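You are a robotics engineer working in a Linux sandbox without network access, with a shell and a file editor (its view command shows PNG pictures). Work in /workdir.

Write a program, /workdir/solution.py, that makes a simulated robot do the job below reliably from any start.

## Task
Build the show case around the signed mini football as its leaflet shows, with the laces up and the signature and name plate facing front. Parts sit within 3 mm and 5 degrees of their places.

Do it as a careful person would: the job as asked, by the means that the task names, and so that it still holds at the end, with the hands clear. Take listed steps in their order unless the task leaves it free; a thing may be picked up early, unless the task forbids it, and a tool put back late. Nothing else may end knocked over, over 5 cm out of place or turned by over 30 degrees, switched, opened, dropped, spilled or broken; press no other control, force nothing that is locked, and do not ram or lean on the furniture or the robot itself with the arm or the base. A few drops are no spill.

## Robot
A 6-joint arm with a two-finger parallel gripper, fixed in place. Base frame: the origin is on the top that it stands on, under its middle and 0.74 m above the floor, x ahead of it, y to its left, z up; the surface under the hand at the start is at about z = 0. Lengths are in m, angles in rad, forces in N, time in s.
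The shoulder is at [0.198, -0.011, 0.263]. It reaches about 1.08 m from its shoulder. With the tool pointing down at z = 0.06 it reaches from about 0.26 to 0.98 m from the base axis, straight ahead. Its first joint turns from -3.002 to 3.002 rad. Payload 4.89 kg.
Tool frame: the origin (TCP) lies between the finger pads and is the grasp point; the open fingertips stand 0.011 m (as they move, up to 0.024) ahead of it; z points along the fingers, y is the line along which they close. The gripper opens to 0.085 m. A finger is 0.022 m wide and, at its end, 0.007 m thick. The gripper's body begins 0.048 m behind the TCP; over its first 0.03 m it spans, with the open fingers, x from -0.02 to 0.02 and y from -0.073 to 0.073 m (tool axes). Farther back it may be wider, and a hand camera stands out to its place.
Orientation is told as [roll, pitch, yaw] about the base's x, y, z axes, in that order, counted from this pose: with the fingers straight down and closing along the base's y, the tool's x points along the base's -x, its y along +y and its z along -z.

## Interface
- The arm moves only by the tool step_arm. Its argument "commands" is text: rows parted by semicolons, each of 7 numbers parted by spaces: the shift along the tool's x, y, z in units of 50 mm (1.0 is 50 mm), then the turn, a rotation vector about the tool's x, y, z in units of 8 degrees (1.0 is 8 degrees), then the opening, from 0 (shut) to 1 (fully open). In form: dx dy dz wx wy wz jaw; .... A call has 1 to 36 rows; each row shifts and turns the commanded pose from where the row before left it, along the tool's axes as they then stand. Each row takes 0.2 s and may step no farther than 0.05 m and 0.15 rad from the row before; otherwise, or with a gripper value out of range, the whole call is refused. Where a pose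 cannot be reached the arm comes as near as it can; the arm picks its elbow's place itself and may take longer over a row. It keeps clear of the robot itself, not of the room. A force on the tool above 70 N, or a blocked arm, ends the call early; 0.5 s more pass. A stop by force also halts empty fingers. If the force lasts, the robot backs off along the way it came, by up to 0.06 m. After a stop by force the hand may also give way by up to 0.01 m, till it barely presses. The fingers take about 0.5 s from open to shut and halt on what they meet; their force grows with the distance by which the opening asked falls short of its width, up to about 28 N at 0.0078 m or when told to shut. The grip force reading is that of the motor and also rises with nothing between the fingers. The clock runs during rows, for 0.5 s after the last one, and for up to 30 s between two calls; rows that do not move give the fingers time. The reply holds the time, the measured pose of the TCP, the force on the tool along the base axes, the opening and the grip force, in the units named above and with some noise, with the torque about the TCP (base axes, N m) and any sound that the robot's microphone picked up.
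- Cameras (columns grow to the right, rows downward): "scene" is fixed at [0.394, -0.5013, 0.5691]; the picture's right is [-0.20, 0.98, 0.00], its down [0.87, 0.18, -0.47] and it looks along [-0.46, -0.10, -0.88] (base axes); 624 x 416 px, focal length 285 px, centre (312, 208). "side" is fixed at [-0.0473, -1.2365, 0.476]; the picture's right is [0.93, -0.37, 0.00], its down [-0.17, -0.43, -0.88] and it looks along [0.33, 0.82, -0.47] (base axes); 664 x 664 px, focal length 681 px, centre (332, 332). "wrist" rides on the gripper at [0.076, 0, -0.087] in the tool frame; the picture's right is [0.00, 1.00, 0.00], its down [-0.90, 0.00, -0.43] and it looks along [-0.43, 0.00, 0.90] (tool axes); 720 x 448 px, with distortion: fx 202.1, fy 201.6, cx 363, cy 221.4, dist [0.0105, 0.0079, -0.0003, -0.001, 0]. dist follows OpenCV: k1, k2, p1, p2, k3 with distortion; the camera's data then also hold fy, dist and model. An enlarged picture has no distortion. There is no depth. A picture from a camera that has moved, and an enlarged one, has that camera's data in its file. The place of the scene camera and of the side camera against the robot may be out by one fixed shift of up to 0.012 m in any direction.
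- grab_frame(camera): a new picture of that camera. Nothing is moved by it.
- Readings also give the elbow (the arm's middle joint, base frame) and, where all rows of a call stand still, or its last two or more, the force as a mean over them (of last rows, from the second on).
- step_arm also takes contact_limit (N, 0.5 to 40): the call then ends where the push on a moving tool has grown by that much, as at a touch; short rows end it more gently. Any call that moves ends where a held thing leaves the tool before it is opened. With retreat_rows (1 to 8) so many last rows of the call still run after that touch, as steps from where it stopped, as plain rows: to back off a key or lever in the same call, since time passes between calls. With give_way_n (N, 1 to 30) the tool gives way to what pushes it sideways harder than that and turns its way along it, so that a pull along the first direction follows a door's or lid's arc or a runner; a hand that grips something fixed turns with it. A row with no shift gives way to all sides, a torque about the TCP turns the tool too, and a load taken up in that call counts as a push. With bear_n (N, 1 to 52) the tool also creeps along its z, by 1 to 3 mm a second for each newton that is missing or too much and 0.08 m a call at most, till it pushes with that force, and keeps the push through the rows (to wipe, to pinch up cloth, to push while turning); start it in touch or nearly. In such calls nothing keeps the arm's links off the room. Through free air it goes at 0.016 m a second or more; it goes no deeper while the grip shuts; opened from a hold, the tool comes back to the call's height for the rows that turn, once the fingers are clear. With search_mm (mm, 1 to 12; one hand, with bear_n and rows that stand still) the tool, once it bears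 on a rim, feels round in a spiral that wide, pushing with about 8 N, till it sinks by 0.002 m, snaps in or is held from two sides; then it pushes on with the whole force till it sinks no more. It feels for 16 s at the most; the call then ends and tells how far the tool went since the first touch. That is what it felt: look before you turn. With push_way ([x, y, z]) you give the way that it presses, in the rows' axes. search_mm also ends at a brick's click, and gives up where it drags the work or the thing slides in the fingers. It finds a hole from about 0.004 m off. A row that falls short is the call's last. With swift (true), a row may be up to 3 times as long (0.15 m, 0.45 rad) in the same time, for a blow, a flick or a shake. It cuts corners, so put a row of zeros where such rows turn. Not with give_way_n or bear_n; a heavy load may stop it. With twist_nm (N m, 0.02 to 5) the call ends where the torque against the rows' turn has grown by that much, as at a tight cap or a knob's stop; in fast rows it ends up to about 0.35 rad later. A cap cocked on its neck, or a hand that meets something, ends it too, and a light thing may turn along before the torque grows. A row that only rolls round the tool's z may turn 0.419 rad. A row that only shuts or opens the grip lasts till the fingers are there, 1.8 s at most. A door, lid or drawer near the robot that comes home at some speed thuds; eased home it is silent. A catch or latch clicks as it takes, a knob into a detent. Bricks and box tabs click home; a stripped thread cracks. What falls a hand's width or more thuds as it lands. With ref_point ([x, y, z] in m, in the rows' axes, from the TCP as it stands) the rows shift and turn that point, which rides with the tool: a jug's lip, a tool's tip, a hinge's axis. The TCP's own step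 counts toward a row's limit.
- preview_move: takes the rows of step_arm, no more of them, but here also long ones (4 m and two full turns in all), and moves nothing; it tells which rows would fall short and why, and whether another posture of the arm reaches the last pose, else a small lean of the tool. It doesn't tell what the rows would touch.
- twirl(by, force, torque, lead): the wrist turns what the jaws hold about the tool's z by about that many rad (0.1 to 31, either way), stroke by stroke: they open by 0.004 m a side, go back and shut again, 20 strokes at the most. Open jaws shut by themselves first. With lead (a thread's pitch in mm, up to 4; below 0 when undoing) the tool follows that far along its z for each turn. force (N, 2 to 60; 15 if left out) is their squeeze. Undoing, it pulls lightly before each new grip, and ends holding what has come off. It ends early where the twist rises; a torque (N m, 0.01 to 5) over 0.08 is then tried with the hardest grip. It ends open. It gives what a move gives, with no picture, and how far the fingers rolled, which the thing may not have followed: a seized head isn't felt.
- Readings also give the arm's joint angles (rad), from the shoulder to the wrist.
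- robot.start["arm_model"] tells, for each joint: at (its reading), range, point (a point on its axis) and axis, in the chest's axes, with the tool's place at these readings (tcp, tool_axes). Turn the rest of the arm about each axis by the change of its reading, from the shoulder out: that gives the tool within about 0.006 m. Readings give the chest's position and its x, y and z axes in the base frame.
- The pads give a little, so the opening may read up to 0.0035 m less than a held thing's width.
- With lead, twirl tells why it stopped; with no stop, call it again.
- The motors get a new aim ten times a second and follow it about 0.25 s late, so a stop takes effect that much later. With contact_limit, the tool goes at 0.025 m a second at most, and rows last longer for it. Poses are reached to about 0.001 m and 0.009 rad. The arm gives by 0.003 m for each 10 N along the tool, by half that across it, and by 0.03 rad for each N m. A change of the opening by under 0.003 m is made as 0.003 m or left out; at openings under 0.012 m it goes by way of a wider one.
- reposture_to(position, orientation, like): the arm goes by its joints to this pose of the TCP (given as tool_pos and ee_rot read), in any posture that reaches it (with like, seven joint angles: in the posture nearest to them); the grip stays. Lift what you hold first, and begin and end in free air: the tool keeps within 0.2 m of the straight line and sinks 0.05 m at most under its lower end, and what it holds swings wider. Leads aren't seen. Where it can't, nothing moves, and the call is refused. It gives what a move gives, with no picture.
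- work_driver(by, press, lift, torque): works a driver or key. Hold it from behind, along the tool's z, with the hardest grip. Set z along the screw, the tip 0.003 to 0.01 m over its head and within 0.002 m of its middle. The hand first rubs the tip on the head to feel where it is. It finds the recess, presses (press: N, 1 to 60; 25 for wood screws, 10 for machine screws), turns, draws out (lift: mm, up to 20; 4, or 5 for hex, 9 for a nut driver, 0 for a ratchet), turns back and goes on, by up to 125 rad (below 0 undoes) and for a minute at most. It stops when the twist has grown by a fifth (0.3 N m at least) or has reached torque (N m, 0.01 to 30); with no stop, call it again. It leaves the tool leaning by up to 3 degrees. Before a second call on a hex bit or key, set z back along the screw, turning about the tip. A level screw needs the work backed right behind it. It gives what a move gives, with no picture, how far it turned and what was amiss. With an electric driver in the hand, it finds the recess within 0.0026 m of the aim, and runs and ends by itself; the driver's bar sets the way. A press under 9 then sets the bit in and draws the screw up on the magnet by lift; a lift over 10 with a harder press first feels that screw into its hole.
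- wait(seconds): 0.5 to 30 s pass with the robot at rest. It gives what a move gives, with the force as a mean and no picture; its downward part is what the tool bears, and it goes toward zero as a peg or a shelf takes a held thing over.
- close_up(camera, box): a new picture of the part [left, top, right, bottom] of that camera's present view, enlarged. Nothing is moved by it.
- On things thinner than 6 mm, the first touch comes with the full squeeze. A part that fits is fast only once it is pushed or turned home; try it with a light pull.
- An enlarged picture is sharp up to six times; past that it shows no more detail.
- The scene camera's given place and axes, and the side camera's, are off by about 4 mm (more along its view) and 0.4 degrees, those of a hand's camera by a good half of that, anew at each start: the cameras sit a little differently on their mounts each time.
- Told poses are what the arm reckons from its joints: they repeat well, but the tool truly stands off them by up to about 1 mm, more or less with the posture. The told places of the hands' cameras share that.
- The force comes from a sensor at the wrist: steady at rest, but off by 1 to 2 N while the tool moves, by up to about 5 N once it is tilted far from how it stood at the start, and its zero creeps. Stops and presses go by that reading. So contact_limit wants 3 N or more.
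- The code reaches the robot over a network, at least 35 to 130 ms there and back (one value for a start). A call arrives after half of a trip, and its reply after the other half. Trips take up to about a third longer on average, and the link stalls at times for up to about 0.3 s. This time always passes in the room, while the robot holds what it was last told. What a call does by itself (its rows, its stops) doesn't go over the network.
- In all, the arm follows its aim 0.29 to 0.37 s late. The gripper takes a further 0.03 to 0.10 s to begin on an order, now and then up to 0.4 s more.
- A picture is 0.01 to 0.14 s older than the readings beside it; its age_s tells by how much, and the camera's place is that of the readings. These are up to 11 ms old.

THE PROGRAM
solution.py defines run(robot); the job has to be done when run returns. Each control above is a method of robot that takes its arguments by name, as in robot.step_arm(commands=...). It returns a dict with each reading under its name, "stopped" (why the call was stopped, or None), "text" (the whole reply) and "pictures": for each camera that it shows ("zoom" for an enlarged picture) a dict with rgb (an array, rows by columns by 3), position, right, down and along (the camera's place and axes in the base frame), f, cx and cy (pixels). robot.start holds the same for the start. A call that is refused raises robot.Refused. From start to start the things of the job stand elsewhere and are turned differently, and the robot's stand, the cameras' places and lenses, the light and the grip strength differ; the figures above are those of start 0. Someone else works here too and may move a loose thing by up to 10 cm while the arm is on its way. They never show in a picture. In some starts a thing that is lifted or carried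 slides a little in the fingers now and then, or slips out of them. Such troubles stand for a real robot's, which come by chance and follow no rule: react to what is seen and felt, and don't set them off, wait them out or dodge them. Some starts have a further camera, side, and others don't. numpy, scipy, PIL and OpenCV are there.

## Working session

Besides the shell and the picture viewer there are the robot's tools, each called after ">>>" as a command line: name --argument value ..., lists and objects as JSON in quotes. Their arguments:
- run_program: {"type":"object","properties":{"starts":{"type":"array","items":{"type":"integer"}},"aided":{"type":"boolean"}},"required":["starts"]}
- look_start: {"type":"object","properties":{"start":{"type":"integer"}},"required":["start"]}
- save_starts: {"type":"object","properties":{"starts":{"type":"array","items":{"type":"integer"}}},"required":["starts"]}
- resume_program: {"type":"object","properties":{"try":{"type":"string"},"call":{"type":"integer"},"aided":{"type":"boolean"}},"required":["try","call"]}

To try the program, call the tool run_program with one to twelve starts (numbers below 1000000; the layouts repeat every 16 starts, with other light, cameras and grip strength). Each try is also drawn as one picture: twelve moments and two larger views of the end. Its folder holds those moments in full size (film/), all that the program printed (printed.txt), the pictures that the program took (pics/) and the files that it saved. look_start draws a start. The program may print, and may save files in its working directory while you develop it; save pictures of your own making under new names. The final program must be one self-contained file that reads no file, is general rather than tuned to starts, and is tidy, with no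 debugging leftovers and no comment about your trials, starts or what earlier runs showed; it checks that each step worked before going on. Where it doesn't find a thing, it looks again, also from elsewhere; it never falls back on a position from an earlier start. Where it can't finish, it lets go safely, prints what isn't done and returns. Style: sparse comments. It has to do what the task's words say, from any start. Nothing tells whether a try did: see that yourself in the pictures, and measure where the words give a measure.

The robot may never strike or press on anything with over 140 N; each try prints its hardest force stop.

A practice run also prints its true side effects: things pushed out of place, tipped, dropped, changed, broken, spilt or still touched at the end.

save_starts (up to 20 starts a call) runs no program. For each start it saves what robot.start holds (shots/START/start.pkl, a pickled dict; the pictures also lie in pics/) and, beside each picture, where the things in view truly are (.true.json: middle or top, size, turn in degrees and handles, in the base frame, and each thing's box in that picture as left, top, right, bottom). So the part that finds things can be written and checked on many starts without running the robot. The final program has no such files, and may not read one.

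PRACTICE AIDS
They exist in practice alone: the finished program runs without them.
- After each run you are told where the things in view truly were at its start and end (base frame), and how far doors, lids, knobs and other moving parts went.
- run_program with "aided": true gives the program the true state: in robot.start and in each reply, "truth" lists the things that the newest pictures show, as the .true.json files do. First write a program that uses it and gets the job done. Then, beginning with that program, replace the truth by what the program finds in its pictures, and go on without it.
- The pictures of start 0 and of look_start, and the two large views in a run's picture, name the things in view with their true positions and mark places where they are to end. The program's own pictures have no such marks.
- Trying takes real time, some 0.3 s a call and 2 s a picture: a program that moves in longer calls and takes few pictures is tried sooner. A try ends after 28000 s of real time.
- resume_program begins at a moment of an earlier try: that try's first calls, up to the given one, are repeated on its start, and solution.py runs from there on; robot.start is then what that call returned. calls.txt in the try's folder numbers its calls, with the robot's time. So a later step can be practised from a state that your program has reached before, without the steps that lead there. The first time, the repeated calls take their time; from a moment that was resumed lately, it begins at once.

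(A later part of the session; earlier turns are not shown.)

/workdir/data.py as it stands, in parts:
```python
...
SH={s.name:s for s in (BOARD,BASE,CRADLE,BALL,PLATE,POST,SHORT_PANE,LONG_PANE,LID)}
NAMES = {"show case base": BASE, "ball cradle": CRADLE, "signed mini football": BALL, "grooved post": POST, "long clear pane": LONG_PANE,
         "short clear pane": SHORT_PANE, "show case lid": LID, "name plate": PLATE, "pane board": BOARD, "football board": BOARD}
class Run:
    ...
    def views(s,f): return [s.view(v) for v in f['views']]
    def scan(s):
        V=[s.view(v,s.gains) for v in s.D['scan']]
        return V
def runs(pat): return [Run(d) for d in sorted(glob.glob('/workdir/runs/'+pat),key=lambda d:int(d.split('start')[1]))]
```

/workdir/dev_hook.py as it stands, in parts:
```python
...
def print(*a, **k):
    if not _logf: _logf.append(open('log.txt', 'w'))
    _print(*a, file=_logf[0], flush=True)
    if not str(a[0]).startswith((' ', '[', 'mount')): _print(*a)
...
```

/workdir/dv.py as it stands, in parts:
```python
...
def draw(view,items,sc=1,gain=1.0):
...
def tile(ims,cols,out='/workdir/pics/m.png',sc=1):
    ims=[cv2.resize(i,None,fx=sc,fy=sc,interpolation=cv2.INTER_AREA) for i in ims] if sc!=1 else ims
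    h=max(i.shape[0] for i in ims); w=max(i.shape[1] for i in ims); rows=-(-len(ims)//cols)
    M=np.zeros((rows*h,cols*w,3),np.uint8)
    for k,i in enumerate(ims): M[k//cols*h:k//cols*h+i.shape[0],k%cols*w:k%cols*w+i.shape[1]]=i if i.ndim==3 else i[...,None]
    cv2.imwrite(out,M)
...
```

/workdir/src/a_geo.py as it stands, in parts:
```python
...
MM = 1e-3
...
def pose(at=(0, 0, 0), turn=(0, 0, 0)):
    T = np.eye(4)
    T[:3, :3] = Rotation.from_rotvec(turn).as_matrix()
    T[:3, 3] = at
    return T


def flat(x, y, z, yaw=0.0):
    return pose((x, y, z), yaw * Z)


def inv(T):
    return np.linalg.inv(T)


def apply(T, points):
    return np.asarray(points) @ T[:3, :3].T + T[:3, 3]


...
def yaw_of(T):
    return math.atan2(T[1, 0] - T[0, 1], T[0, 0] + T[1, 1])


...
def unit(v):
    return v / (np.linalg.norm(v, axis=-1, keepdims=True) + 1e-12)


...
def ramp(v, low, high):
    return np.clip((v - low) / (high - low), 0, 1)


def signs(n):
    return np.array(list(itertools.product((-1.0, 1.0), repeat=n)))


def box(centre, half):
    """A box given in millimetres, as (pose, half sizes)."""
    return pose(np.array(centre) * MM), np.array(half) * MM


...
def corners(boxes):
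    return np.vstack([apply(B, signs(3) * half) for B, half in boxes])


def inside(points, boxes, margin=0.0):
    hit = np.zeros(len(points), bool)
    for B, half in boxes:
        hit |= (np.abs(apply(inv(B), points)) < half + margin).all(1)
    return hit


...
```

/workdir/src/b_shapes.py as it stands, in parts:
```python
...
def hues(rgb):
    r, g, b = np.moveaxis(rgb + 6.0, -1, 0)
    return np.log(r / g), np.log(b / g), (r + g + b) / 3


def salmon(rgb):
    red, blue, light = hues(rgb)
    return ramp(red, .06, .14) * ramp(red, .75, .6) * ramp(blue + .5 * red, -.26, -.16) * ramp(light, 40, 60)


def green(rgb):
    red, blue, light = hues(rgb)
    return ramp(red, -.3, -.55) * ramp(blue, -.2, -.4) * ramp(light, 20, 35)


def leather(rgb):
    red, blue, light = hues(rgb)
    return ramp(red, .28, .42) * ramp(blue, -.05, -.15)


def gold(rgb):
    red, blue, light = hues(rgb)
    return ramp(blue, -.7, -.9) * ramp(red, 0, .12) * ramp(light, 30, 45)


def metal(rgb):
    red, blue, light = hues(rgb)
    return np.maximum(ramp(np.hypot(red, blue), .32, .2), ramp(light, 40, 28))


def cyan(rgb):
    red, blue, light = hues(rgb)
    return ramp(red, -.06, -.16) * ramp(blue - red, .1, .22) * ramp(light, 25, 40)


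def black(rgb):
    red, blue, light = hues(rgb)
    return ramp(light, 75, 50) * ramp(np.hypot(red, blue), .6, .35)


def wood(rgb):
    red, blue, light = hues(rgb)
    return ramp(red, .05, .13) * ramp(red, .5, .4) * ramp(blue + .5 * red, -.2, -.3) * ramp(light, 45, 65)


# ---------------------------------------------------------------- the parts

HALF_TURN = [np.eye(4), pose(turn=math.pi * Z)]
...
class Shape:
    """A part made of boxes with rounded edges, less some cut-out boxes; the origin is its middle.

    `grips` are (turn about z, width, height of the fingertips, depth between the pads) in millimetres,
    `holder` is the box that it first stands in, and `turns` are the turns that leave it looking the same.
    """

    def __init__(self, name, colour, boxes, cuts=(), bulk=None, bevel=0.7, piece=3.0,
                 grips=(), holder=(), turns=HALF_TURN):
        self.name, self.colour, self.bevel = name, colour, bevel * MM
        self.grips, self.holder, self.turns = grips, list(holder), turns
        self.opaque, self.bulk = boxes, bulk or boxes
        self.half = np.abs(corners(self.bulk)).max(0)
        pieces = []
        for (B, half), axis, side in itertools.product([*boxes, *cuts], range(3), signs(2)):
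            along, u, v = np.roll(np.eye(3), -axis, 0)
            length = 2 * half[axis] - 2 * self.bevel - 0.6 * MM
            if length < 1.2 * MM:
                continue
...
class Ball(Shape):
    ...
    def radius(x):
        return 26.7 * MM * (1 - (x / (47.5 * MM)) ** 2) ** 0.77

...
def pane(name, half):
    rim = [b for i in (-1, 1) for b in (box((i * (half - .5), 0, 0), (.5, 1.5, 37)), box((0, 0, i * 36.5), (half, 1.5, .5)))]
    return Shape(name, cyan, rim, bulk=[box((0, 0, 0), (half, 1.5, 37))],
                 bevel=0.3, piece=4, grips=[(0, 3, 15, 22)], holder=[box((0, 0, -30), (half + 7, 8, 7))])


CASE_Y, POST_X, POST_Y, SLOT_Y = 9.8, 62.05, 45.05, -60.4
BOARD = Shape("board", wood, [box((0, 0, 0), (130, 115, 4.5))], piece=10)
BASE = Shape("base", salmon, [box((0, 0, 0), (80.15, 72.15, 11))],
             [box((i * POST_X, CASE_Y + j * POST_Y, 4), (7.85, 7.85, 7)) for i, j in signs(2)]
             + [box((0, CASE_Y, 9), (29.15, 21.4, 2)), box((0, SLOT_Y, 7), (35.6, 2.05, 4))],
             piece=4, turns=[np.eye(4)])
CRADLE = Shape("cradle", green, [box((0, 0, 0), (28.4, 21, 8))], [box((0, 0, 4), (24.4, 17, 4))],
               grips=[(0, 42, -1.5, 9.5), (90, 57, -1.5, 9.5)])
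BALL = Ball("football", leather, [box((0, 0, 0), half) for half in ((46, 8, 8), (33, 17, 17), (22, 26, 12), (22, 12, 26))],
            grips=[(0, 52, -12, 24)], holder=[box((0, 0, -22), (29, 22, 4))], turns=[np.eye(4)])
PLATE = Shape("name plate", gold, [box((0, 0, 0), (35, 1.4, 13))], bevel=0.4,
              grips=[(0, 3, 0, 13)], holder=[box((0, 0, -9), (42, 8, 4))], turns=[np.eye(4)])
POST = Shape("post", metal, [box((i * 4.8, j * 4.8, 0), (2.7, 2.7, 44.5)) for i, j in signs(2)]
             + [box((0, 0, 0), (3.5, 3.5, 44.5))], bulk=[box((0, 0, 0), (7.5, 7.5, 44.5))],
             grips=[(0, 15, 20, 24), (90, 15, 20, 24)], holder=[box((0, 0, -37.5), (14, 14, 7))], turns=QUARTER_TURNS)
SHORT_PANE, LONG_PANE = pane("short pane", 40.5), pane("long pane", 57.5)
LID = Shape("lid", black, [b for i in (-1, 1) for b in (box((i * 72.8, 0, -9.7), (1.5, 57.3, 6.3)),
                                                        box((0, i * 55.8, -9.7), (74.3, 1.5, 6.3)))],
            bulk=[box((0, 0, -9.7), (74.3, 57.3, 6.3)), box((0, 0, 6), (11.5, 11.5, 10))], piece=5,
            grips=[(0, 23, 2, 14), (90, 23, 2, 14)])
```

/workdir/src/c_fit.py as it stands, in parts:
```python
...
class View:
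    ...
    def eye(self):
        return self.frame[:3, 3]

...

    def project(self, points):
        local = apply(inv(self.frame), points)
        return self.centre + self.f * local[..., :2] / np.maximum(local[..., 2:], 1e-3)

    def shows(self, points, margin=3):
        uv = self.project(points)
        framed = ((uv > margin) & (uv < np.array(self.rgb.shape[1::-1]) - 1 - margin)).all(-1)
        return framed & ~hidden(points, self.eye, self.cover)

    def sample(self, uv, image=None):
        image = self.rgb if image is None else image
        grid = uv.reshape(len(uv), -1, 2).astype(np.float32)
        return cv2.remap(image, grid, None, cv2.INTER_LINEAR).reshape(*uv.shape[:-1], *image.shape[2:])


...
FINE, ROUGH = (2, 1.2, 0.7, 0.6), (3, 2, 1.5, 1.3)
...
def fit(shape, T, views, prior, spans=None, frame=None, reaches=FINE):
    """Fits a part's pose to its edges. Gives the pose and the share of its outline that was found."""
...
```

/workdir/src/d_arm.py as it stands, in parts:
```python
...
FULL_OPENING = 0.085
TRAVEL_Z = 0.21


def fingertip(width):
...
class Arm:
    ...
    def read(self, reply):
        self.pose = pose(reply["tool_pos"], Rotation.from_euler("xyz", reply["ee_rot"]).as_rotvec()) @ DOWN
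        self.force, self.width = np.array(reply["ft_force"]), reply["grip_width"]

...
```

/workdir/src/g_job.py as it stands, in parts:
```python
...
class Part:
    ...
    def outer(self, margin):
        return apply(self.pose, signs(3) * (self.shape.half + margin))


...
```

```bash
cd /workdir && python3 - <<'EOF'
from data import *
R=runs('01[34]_*')
def ray(v,u,w): return v.eye, unit(v.frame[:3,:3]@np.r_[(np.array([u,w])-v.centre)/v.f,1])
def tri(rs):
    A=sum(np.eye(3)-np.outer(d,d) for o,d in rs); b=sum((np.eye(3)-np.outer(d,d))@o for o,d in rs); return np.linalg.solve(A,b)
V=R[2].scan(); print(R[2].name, tri([ray(V[1],555,269),ray(V[2],316,106)])*1e3)
V=R[11].scan(); print(R[11].name, tri([ray(V[0],254/.8,(1168-1080)/.8),ray(V[1],(1020-576)/.8,(1305-1080)/.8)])*1e3)
for k in (5,8):
    V=R[k].scan(); o,d=ray(V[2],285,(187.5,189)[k==8]); print([np.round((o+d*(z-o[2])/d[2])*1e3) for z in (0.08,.1,.12)])
ims=[]
for k in (2,6,7,14):
    v=max(R[k].scan(),key=lambda v:v.eye[1]); im=draw(v,[],gain=1.6)
    for p in v.project(corners([box((0,0,50),(150,150,50))])): cv2.circle(im,tuple(np.rint(p).astype(int)),3,(0,255,255),1)
    ims.append(im)
tile(ims,2)
EOF
```

```text
014_start18 [ 147.2  -221.4    81.03]
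014_start27 [ 154.08 -216.12   87.35]
[array([ 149., -213.,   80.]), array([ 152., -210.,  100.]), array([ 155., -207.,  120.])]
[array([ 149., -214.,   80.]), array([ 151., -210.,  100.]), array([ 154., -207.,  120.])]
```

View /workdir/pics/m.png

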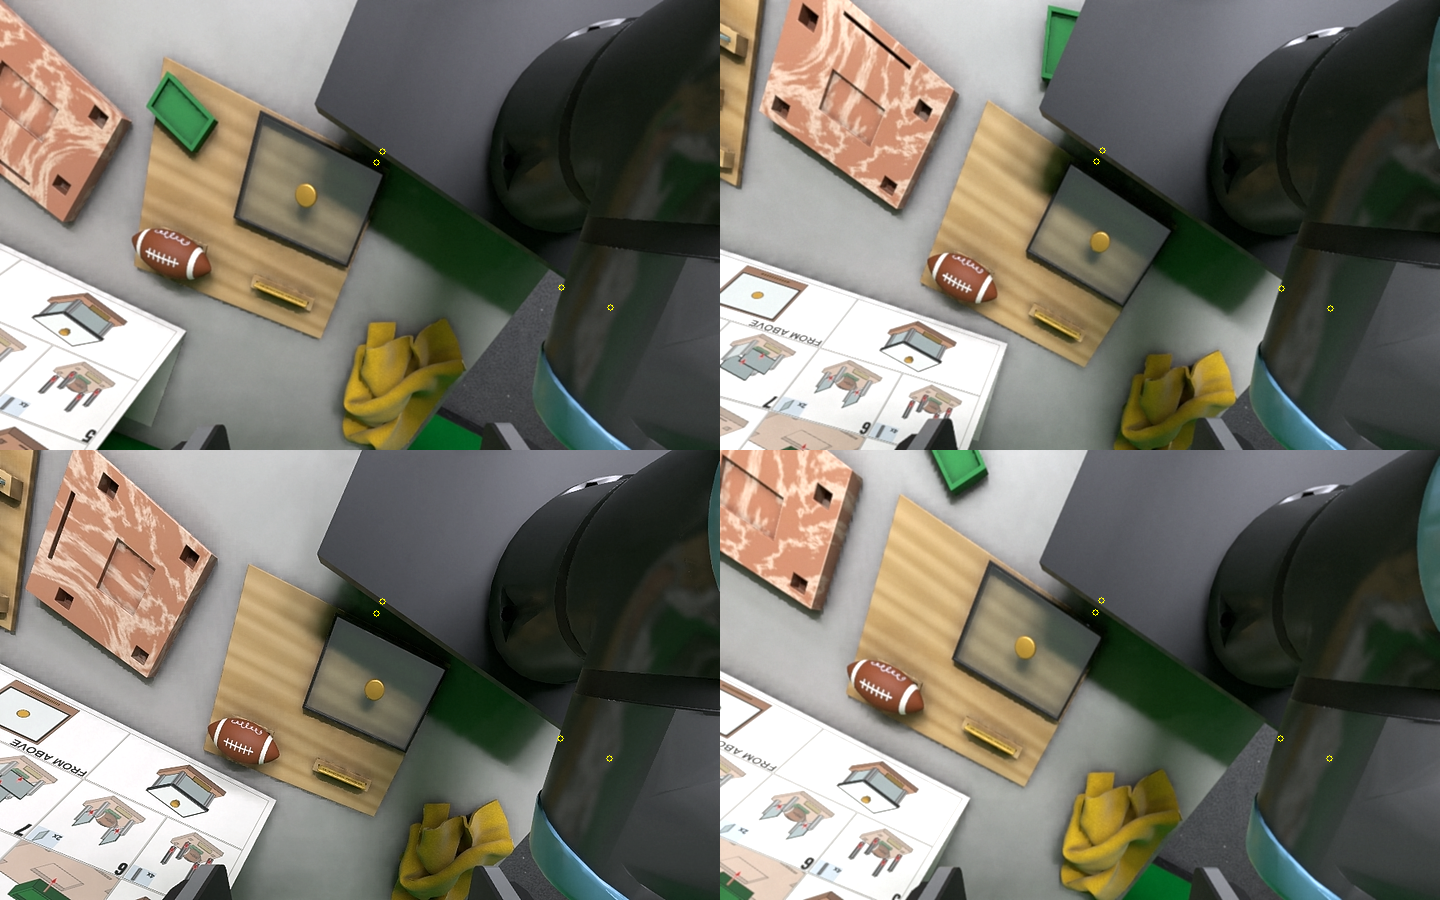

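```bash
cd /workdir && python3 - <<'EOF'
from data import *
r=Run('013_start22')
ims=[draw(v,[],gain=1.8) for v in r.views(r.fits[6])]+[draw(r.scan()[1],[],gain=1.8)]
print([np.round(v.eye,3) for v in r.views(r.fits[6])])
for n in ('scene','side'):
    f=f'{r.d}/pics/000_{n}.png'
    if os.path.exists(f): ims.append(cv2.imread(f)[:450] if n=='scene' else cv2.imread(f)[:450])
ims.append(cv2.imread('shots/6/pics/000_side.png')[:450] if os.path.exists('shots/6/pics/000_side.png') else cv2.imread('start0/pics/000_side.png')[:450])
tile(ims,2)
EOF
```

```text
[array([ 0.12, -0.35,  0.3 ]), array([ 0.02, -0.19,  0.3 ])]
```

View /workdir/pics/m.png

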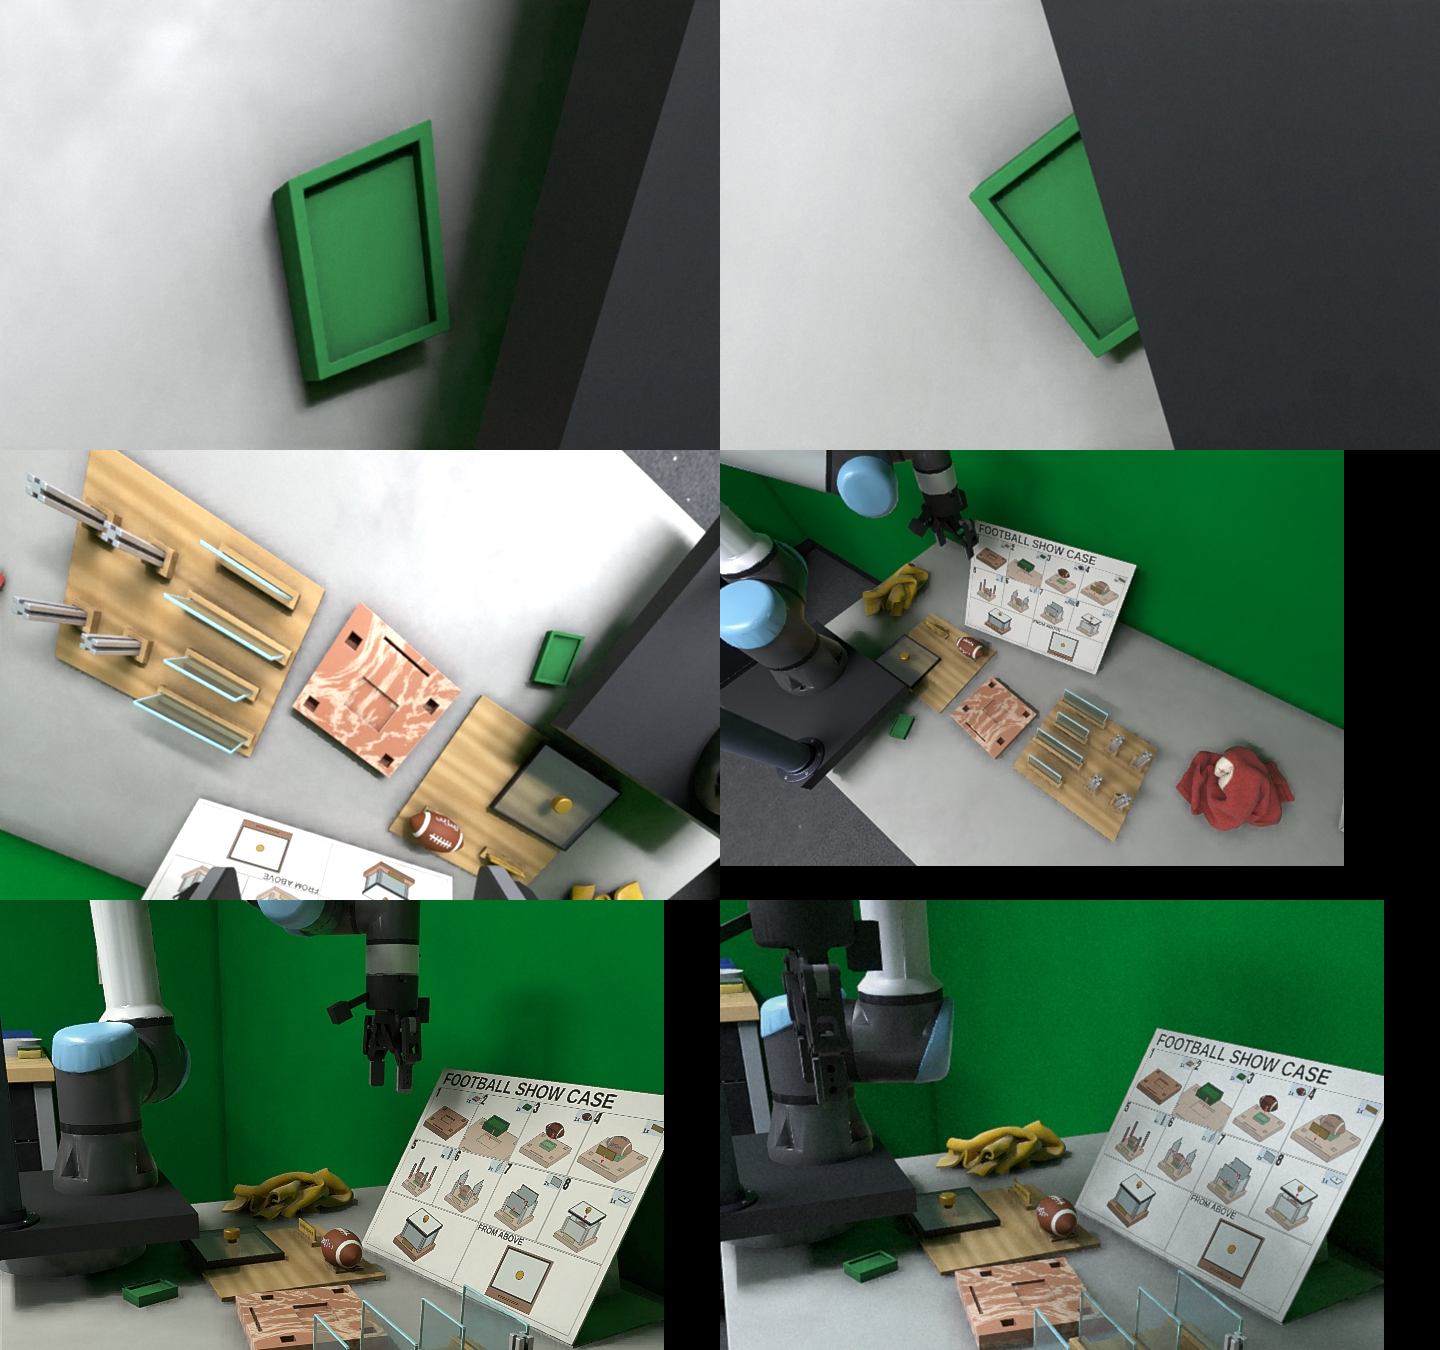

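```bash
cd /workdir && python3 - <<'EOF'
p='src/b_shapes.py'; s=open(p).read()
a=s.index('def salmon'); b=s.index('# ---------------------------------------------------------------- the parts')
s=s[:a]+'''def salmon(rgb):
    red, blue, light = hues(rgb)
    return ramp(red, .06, .12) * ramp(red, .48, .4) * ramp(blue + .5 * red, -.19, -.11) * ramp(light, 30, 45)


def wood(rgb):
    red, blue, light = hues(rgb)
    return ramp(red, .02, .08) * ramp(blue + .5 * red, -.11, -.17) * ramp(blue, -.58, -.48) * ramp(light, 30, 45)


def green(rgb):
    red, blue, light = hues(rgb)
    return ramp(red, -.42, -.6) * ramp(blue, -.2, -.35) * ramp(light, 18, 30)


def leather(rgb):
    red, blue, light = hues(rgb)
    return ramp(red - blue, .54, .66) * ramp(red, .18, .28) * ramp(blue, -.08, -.16)


def gold(rgb):
    red, blue, light = hues(rgb)
    return ramp(blue, -.48, -.62) * ramp(red, -.02, .08) * ramp(red, .42, .32) * ramp(light, 12, 20)


def metal(rgb):
    red, blue, light = hues(rgb)
    return np.maximum(ramp(np.abs(red + .04), .2, .14) * ramp(blue, -.3, -.2), ramp(light, 40, 28))


def cyan(rgb):
    red, blue, light = hues(rgb)
    return ramp(red, -.04, -.12) * ramp(blue - red, 0, .12) * ramp(light, 25, 40)


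def black(rgb):
    red, blue, light = hues(rgb)
    return ramp(light, 75, 50) * ramp(np.hypot(red, blue), .6, .4)


'''+s[b:]
s=s.replace('''    `grips` are (turn about z, width, height of the fingertips, depth between the pads) in millimetres,
    `holder` is the box that it first stands in, and `turns` are the turns that leave it looking the same.
    """

    def __init__(self, name, colour, boxes, cuts=(), bulk=None, bevel=0.7, piece=3.0,
                 grips=(), holder=(), turns=HALF_TURN):
        self.name, self.colour, self.bevel = name, colour, bevel * MM
''','''    `levels` are the heights of its middle and of its plainest cross-section before it is taken,
    `grips` are (turn about z, width, height of the fingertips, depth between the pads), all in millimetres.
    `holder` is the box that it first stands in, and `turns` are the turns that leave it looking the same.
    """

    def __init__(self, name, colour, levels, boxes, cuts=(), bulk=None, bevel=0.7, piece=3.0,
                 grips=(), holder=(), turns=HALF_TURN):
        self.name, self.colour, self.bevel = name, colour, bevel * MM
        self.rest, self.level = np.array(levels) * MM
''')
s=s.replace('Shape(name, cyan, rim,','Shape(name, cyan, (46, 83), rim,')
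s=s.replace('Shape("board", wood, [','Shape("board", wood, (4.5, 9), [')
s=s.replace('Shape("base", salmon, [','Shape("base", salmon, (11, 20), [')
s=s.replace('Shape("cradle", green, [','Shape("cradle", green, (13, 18), [')
s=s.replace('Ball("football", leather, [','Ball("football", leather, (35, 38),\n            [')
s=s.replace('Shape("name plate", gold, [','Shape("name plate", gold, (22, 32), [')
s=s.replace('Shape("post", metal, [','Shape("post", metal, (53.5, 25), [')
s=s.replace('Shape("lid", black, [b for','Shape("lid", black, (25, 19),\n            [b for')
s=s.replace('                                                        box((0, i * 55.8','                                             box((0, i * 55.8')
open(p,'w').write(s)

p='src/d_arm.py'; s=open(p).read()
s=s.replace("TRAVEL_Z = 0.21\n","TRAVEL_Z = 0.21\nSTAND = [box((-100, 0, 84), (255, 215, 19))]\n")
open(p,'w').write(s)
EOF
cat > src/f_find.py <<'EOF'


# ---------------------------------------------------------------- finding parts

def overhead(view, points):
    """How well a view looks down on the points."""
    return view.shows(points) * unit(view.eye - points)[:, 2] ** 8


def candidates(shape, views, low, high, count):
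    """Poses within the area where the part's colour fills its outline, seen from above, and stops there."""
    cell = float(np.clip(shape.half[:2].min() / 12, 1.5 * MM, 5 * MM))
    xs, ys = (np.arange(a, b, cell) for a, b in zip(low, high))
    points = np.stack(np.meshgrid(xs, ys, [shape.level]), -1).reshape(-1, 3)
    total, weights = 0.0, 1e-9
    for view in views:
        like = shape.colour(cv2.GaussianBlur(view.rgb, (0, 0), 0.7)).astype(np.float32)
        weight = overhead(view.bare(), points).reshape(len(ys), -1)
        total = total + weight * view.sample(view.project(points).reshape(len(ys), -1, 2), like)
        weights = weights + weight
    plan = (total / weights).astype(np.float32)

    band = max(3 * cell, 5 * MM)
    size = np.linalg.norm(shape.half[:2])
    steps = np.arange(-math.ceil((size + 2 * band) / cell), math.ceil((size + 2 * band) / cell) + 1) * cell
    patch = np.stack(np.meshgrid(steps, steps, [0.0]), -1).reshape(-1, 3)
    columns = [(B, half + Z) for B, half in shape.opaque]
    period = math.tau / max(2, len(shape.turns))
    best, yaws = np.zeros_like(plan), np.zeros_like(plan)
    for yaw in np.linspace(0, period, math.ceil(period * size / cell / 1.5), endpoint=False):
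        local = apply(pose(turn=-yaw * Z), patch)
        core = inside(local, columns)
        ring = inside(local, columns, band + cell) & ~inside(local, columns, cell)
        score = cv2.filter2D(plan, -1, (core / core.sum() - ring / ring.sum()).reshape(len(steps), -1))
        yaws[score > best] = yaw
        best = np.maximum(best, score)

    found = []
    for _ in range(count):
        _, score, _, (i, j) = cv2.minMaxLoc(best)
        if score > 0.15:
            found.append((score, flat(xs[i], ys[j], shape.rest, yaws[j, i])))
        cv2.circle(best, (i, j), round(max(shape.half[:2].min(), 15 * MM) / cell), 0, -1)
    return found


def search(shape, views, low, high, count):
    """The likeliest poses of a part, checked against its edges, the best first."""
    found = []
    for score, T in candidates(shape, views, low, high, count):
        view = max(views, key=lambda v: overhead(v, apply(T, signs(3) * shape.half)).sum())
        for S in HALF_TURN if shape is BASE else [np.eye(4)]:
            P, share = fit(shape, T @ S, [view], [.006, .006, .001, .005, .005, .15],
                           [.005, .005, 0, 0, 0, min(.5, .004 / shape.half[0])], reaches=ROUGH)
            found.append((share * math.sqrt(score), flat(*P[:2, 3], shape.rest, yaw_of(P))))
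    return sorted(found, key=lambda item: -item[0])
EOF
python3 - <<'EOF'
p='/workdir/src/c_fit.py'; s=open(p).read()
s=s.replace('''    def project(self, points):''','''    def bare(self):
        view = copy.copy(self)
        view.cover = STAND
        return view

    def project(self, points):''',1)
open(p,'w').write(s)
EOF
cat > t_find.py <<'EOF'
from data import *
import time
from multiprocessing import Pool
def job(d):
    r=Run(d); V=r.scan()
    for v in V: v.frame=v.told@r.D['mount']; v.cover=v.cover+STAND
    out=[]
    for sh,n in ((BASE,1),(BOARD,2),(CRADLE,1),(BALL,1),(PLATE,1),(LID,1),(POST,4),(LONG_PANE,2),(SHORT_PANE,2)):
        if len(sys.argv)>1 and sh.name not in sys.argv: continue
        t0=time.time(); F=search(sh,V,(-.1,-1.05),(.55,.1),n+(8 if sh is POST else 3))
        tr=[t for t in r.D['things'] if NAMES[t['name']] is sh]
        per=360 if sh is BASE else 90 if sh is POST else 180
        good=[];bad=[];got=set()
        for q,T in F:
            e=[(math.dist(t['centre'][:2],T[:2,3])*1e3,abs((math.degrees(yaw_of(T))-t['yaw']+per/2)%per-per/2),k) for k,t in enumerate(tr)]
            e=min(e)
            if e[0]<8 and e[1]<15 and e[2] not in got: got.add(e[2]); good.append((q,e[0],e[1]))
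            else: bad.append((q,np.round(T[:2,3]*1e3)))
        out.append((sh.name,r.name,len(good)==n,min([g[0] for g in good] or [0]),max([g[1] for g in good] or [0]),max([g[2] for g in good] or [0]),bad[0] if bad else (0,0),time.time()-t0))
    return out
if __name__=='__main__':
    res=[x for o in Pool(2).map(job,sorted(glob.glob('/workdir/runs/01[34]_*'))) for x in o]
    for name in dict.fromkeys(x[0] for x in res):
        X_=[x for x in res if x[0]==name]
        print(name,'missed',[x[1][-2:] for x in X_ if not x[2]],'t %.1f'%np.mean([x[7] for x in X_]))
        print('   good',' '.join('%.2f'%x[3] for x in X_)); print('   bad ',' '.join('%.2f'%x[6][0] for x in X_), max(X_,key=lambda x:x[6][0])[6][1])
        print('   mm  ',' '.join('%4.1f'%x[4] for x in X_)); print('   deg ',' '.join('%4.1f'%x[5] for x in X_))
EOF
export OMP_NUM_THREADS=1 OPENBLAS_NUM_THREADS=1; time python3 t_find.py
```

```text
base missed [] t 0.7
   good 0.97 0.96 0.96 0.95 0.96 0.97 0.93 0.97 0.95 0.95 0.97 0.98 0.96 0.97 0.97 0.97
   bad  0.78 0.82 0.78 0.74 0.79 0.76 0.75 0.80 0.76 0.76 0.75 0.74 0.78 0.79 0.75 0.76 [ 232. -518.]
   mm    0.8  0.8  1.1  1.0  1.2  0.7  0.4  0.5  1.6  0.8  0.2  0.8  1.4  0.5  1.3  0.6
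   deg   0.2  0.3  0.2  0.3  0.4  0.0  0.3  0.2  0.5  0.5  0.1  0.3  0.1  0.3  0.2  0.3
board missed [] t 0.4
   good 0.49 0.69 0.53 0.61 0.60 0.54 0.54 0.57 0.57 0.62 0.50 0.57 0.54 0.63 0.64 0.55
   bad  0.21 0.20 0.21 0.22 0.19 0.18 0.23 0.19 0.23 0.20 0.22 0.22 0.22 0.20 0.17 0.19 [ 275. -759.]
   mm    1.7  1.5  1.6  0.9  1.7  1.1  0.9  1.3  2.6  1.3  0.9  1.6  1.3  0.8  2.4  0.9
   deg   0.3  0.4  0.1  0.3  0.0  0.2  0.4  0.5  0.2  0.4  0.3  0.1  0.2  0.4  0.1  0.3
cradle missed [] t 0.9
   good 0.76 0.92 0.92 0.77 0.96 0.94 0.94 0.95 0.87 0.71 0.91 0.96 0.96 0.95 0.78 0.83
   bad  0.27 0.30 0.24 0.21 0.23 0.22 0.28 0.25 0.27 0.21 0.24 0.24 0.23 0.27 0.21 0.30 [  74. -650.]
   mm    1.0  1.0  0.5  0.4  0.4  0.5  1.2  1.0  1.9  0.2  2.4  0.3  0.8  0.6  2.0  1.5
   deg   0.3  0.3  0.9  1.7  0.2  0.2  0.4  0.0  0.1  0.3  0.2  0.3  0.5  0.6  0.2  0.3
football missed [] t 0.9
   good 0.47 0.65 0.50 0.56 0.40 0.50 0.46 0.52 0.62 0.51 0.65 0.56 0.41 0.45 0.40 0.47
   bad  0.12 0.23 0.09 0.13 0.14 0.11 0.09 0.10 0.14 0.09 0.14 0.14 0.10 0.11 0.11 0.09 [ 375. -347.]
   mm    1.0  1.9  0.8  0.3  1.7  1.2  0.3  0.8  2.2  0.5  1.1  0.8  0.8  0.3  1.9  0.6
   deg   0.2  0.2  0.1  0.2  0.3  0.4  0.2  0.3  0.3  0.3  0.4  0.1  0.0  0.7  0.3  0.1
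name plate missed ['24'] t 1.2
   good 0.61 0.66 0.41 0.67 0.45 0.45 0.40 0.38 0.69 0.00 0.54 0.61 0.56 0.39 0.38 0.40
   bad  0.42 0.41 0.50 0.48 0.37 0.36 0.48 0.47 0.70 0.51 0.47 0.44 0.54 0.53 0.46 0.52 [ 197. -577.]
   mm    3.3  0.7  1.5  2.9  1.2  1.7  1.8  3.1  2.1  0.0  1.7  2.7  1.8  1.4  1.9  2.5
   deg   0.2  0.4  0.2  0.1  0.2  0.3  0.6  0.4  0.0  0.0  0.1  0.1  0.4  0.1  0.2  0.3
lid missed [] t 0.4
   good 0.68 0.73 0.46 0.75 0.78 0.65 0.44 0.68 0.63 0.78 0.73 0.80 0.70 0.70 0.77 0.55
   bad  0.18 0.26 0.15 0.34 0.19 0.16 0.15 0.22 0.25 0.18 0.18 0.21 0.09 0.31 0.33 0.18 [  95. -208.]
   mm    0.9  1.9  0.9  0.9  1.2  0.6  2.8  0.4  2.1  0.8  0.3  0.8  0.6  0.3  1.8  0.7
   deg   0.1  0.3  0.0  0.0  0.1  0.3  0.3  0.3  0.2  0.3  0.4  0.0  0.2  0.5  0.0  0.3
post missed ['20', '22', '19', '23'] t 1.0
   good 0.52 0.59 0.53 0.63 0.57 0.60 0.65 0.59 0.46 0.52 0.62 0.61 0.54 0.55 0.61 0.54
   bad  0.37 0.34 0.30 0.35 0.22 0.26 0.49 0.31 0.38 0.47 0.36 0.34 0.35 0.27 0.32 0.35 [ 324. -681.]
   mm    1.8  0.9  2.1  0.8  1.6  0.6  0.9  1.8  1.9  1.0  1.1  1.3  1.5  0.8  2.0  1.1
   deg   2.0  1.9  1.9  2.7  2.1  1.5  1.6  3.3 13.7  3.3  2.6  2.4  2.4  1.3  2.2  1.8
long pane missed [] t 2.6
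   good 0.53 0.52 0.49 0.51 0.45 0.51 0.47 0.48 0.46 0.48 0.52 0.50 0.49 0.51 0.46 0.46
   bad  0.49 0.40 0.46 0.51 0.40 0.43 0.50 0.44 0.38 0.44 0.41 0.39 0.43 0.39 0.43 0.42 [ 245. -686.]
   mm    1.8  1.5  1.3  1.7  1.7  1.1  0.8  0.8  2.6  0.9  2.8  2.0  1.5  2.4  2.3  1.0
   deg   0.4  0.2  0.2  0.5  0.1  0.2  0.2  0.2  0.3  0.2  0.2  0.1  0.4  0.2  0.2  0.2
short pane missed ['17', '20', '22', '16', '18', '19', '21', '23', '24', '26', '27', '29', '31'] t 1.6
   good 0.48 0.00 0.46 0.51 0.47 0.45 0.48 0.44 0.50 0.49 0.51 0.48 0.49 0.47 0.45 0.42
   bad  0.49 0.49 0.45 0.54 0.48 0.47 0.51 0.47 0.48 0.52 0.49 0.49 0.43 0.47 0.47 0.42 [ 244. -671.]
   mm    1.8  0.0  0.3  2.2  1.3  0.3  1.9  0.6  2.8  0.9  1.2  0.9  1.2  1.2  3.8  1.0
   deg   0.1  0.0  0.1  0.4  0.0  0.0  0.2  0.1  0.1  0.1  0.1  0.1  0.3  0.0  0.1  0.1
real	1m18.913s
user	2m30.033s
sys	0m4.255s
```

```bash
cd /workdir && cat > t_face.py <<'EOF'
from data import *
def flank(shape, side):
    x, s = np.meshgrid(np.linspace(-1,1,120), np.linspace(0,1,40))
    if shape is BALL:
        r, a = BALL.radius(x*22*MM), np.radians(10+45*s)
        return np.stack([x*22*MM, side*r*np.cos(a), r*np.sin(a)],-1)
    return np.stack([x*30*MM, side*1.4*MM+0*x, (-3+13*s)*MM],-1)
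ims=[]
for r in runs('01[34]_*'):
    row=[]; out=[]
    for f in r.fits:
        sh=SH[f['shape']]
        if sh in (BALL,PLATE):
            for v in sorted(r.views(f),key=lambda v:(inv(f['T'])@v.frame)[1,3]):
                side=np.sign((inv(f['T'])@v.frame)[1,3])
                c=v.sample(v.project(apply(f['T'],flank(sh,side))))
                g=np.log(cv2.GaussianBlur(c[...,1],(0,0),.7)+10)
                d=g-cv2.blur(g,(15,15))
                out.append('%s%+d %.3f'%(sh.name[:4],side,np.abs(d).mean()))
                row.append(np.clip(c[::-1,:,::-1]*1.8,0,255).astype(np.uint8))
    print(r.name,out); ims.append(np.hstack(row))
tile(ims,2,sc=1.6)
EOF
python3 t_face.py
```

```text
014_start16 ['foot-1 0.148', 'foot+1 0.016', 'name-1 0.095', 'name+1 0.023']
013_start17 ['foot-1 0.147', 'foot+1 0.018', 'name-1 0.106', 'name+1 0.025']
014_start18 ['foot-1 0.147', 'foot+1 0.013', 'name-1 0.099', 'name+1 0.020']
014_start19 ['foot-1 0.154', 'foot+1 0.026', 'name-1 0.088', 'name+1 0.030']
013_start20 ['foot-1 0.143', 'foot+1 0.022', 'name-1 0.132', 'name+1 0.028']
014_start21 ['foot-1 0.150', 'foot+1 0.014', 'name-1 0.092', 'name+1 0.021']
013_start22 ['foot-1 0.152', 'foot+1 0.014', 'name-1 0.094', 'name+1 0.022']
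014_start23 ['foot-1 0.138', 'foot+1 0.010', 'name-1 0.124', 'name+1 0.021']
014_start24 ['foot-1 0.150', 'foot+1 0.019', 'name-1 0.097', 'name+1 0.031']
013_start25 ['foot-1 0.143', 'foot+1 0.023', 'name-1 0.119', 'name+1 0.029']
014_start26 ['foot-1 0.145', 'foot+1 0.015', 'name-1 0.126', 'name+1 0.024']
014_start27 ['foot-1 0.145', 'foot+1 0.017', 'name-1 0.127', 'name+1 0.030']
014_start28 ['foot-1 0.145', 'foot+1 0.012', 'name-1 0.093', 'name+1 0.020']
014_start29 ['foot-1 0.152', 'foot+1 0.023', 'name-1 0.095', 'name+1 0.030']
014_start30 ['foot-1 0.148', 'foot+1 0.012', 'name-1 0.093', 'name+1 0.025']
014_start31 ['foot-1 0.148', 'foot+1 0.023', 'name-1 0.090', 'name+1 0.032']
```

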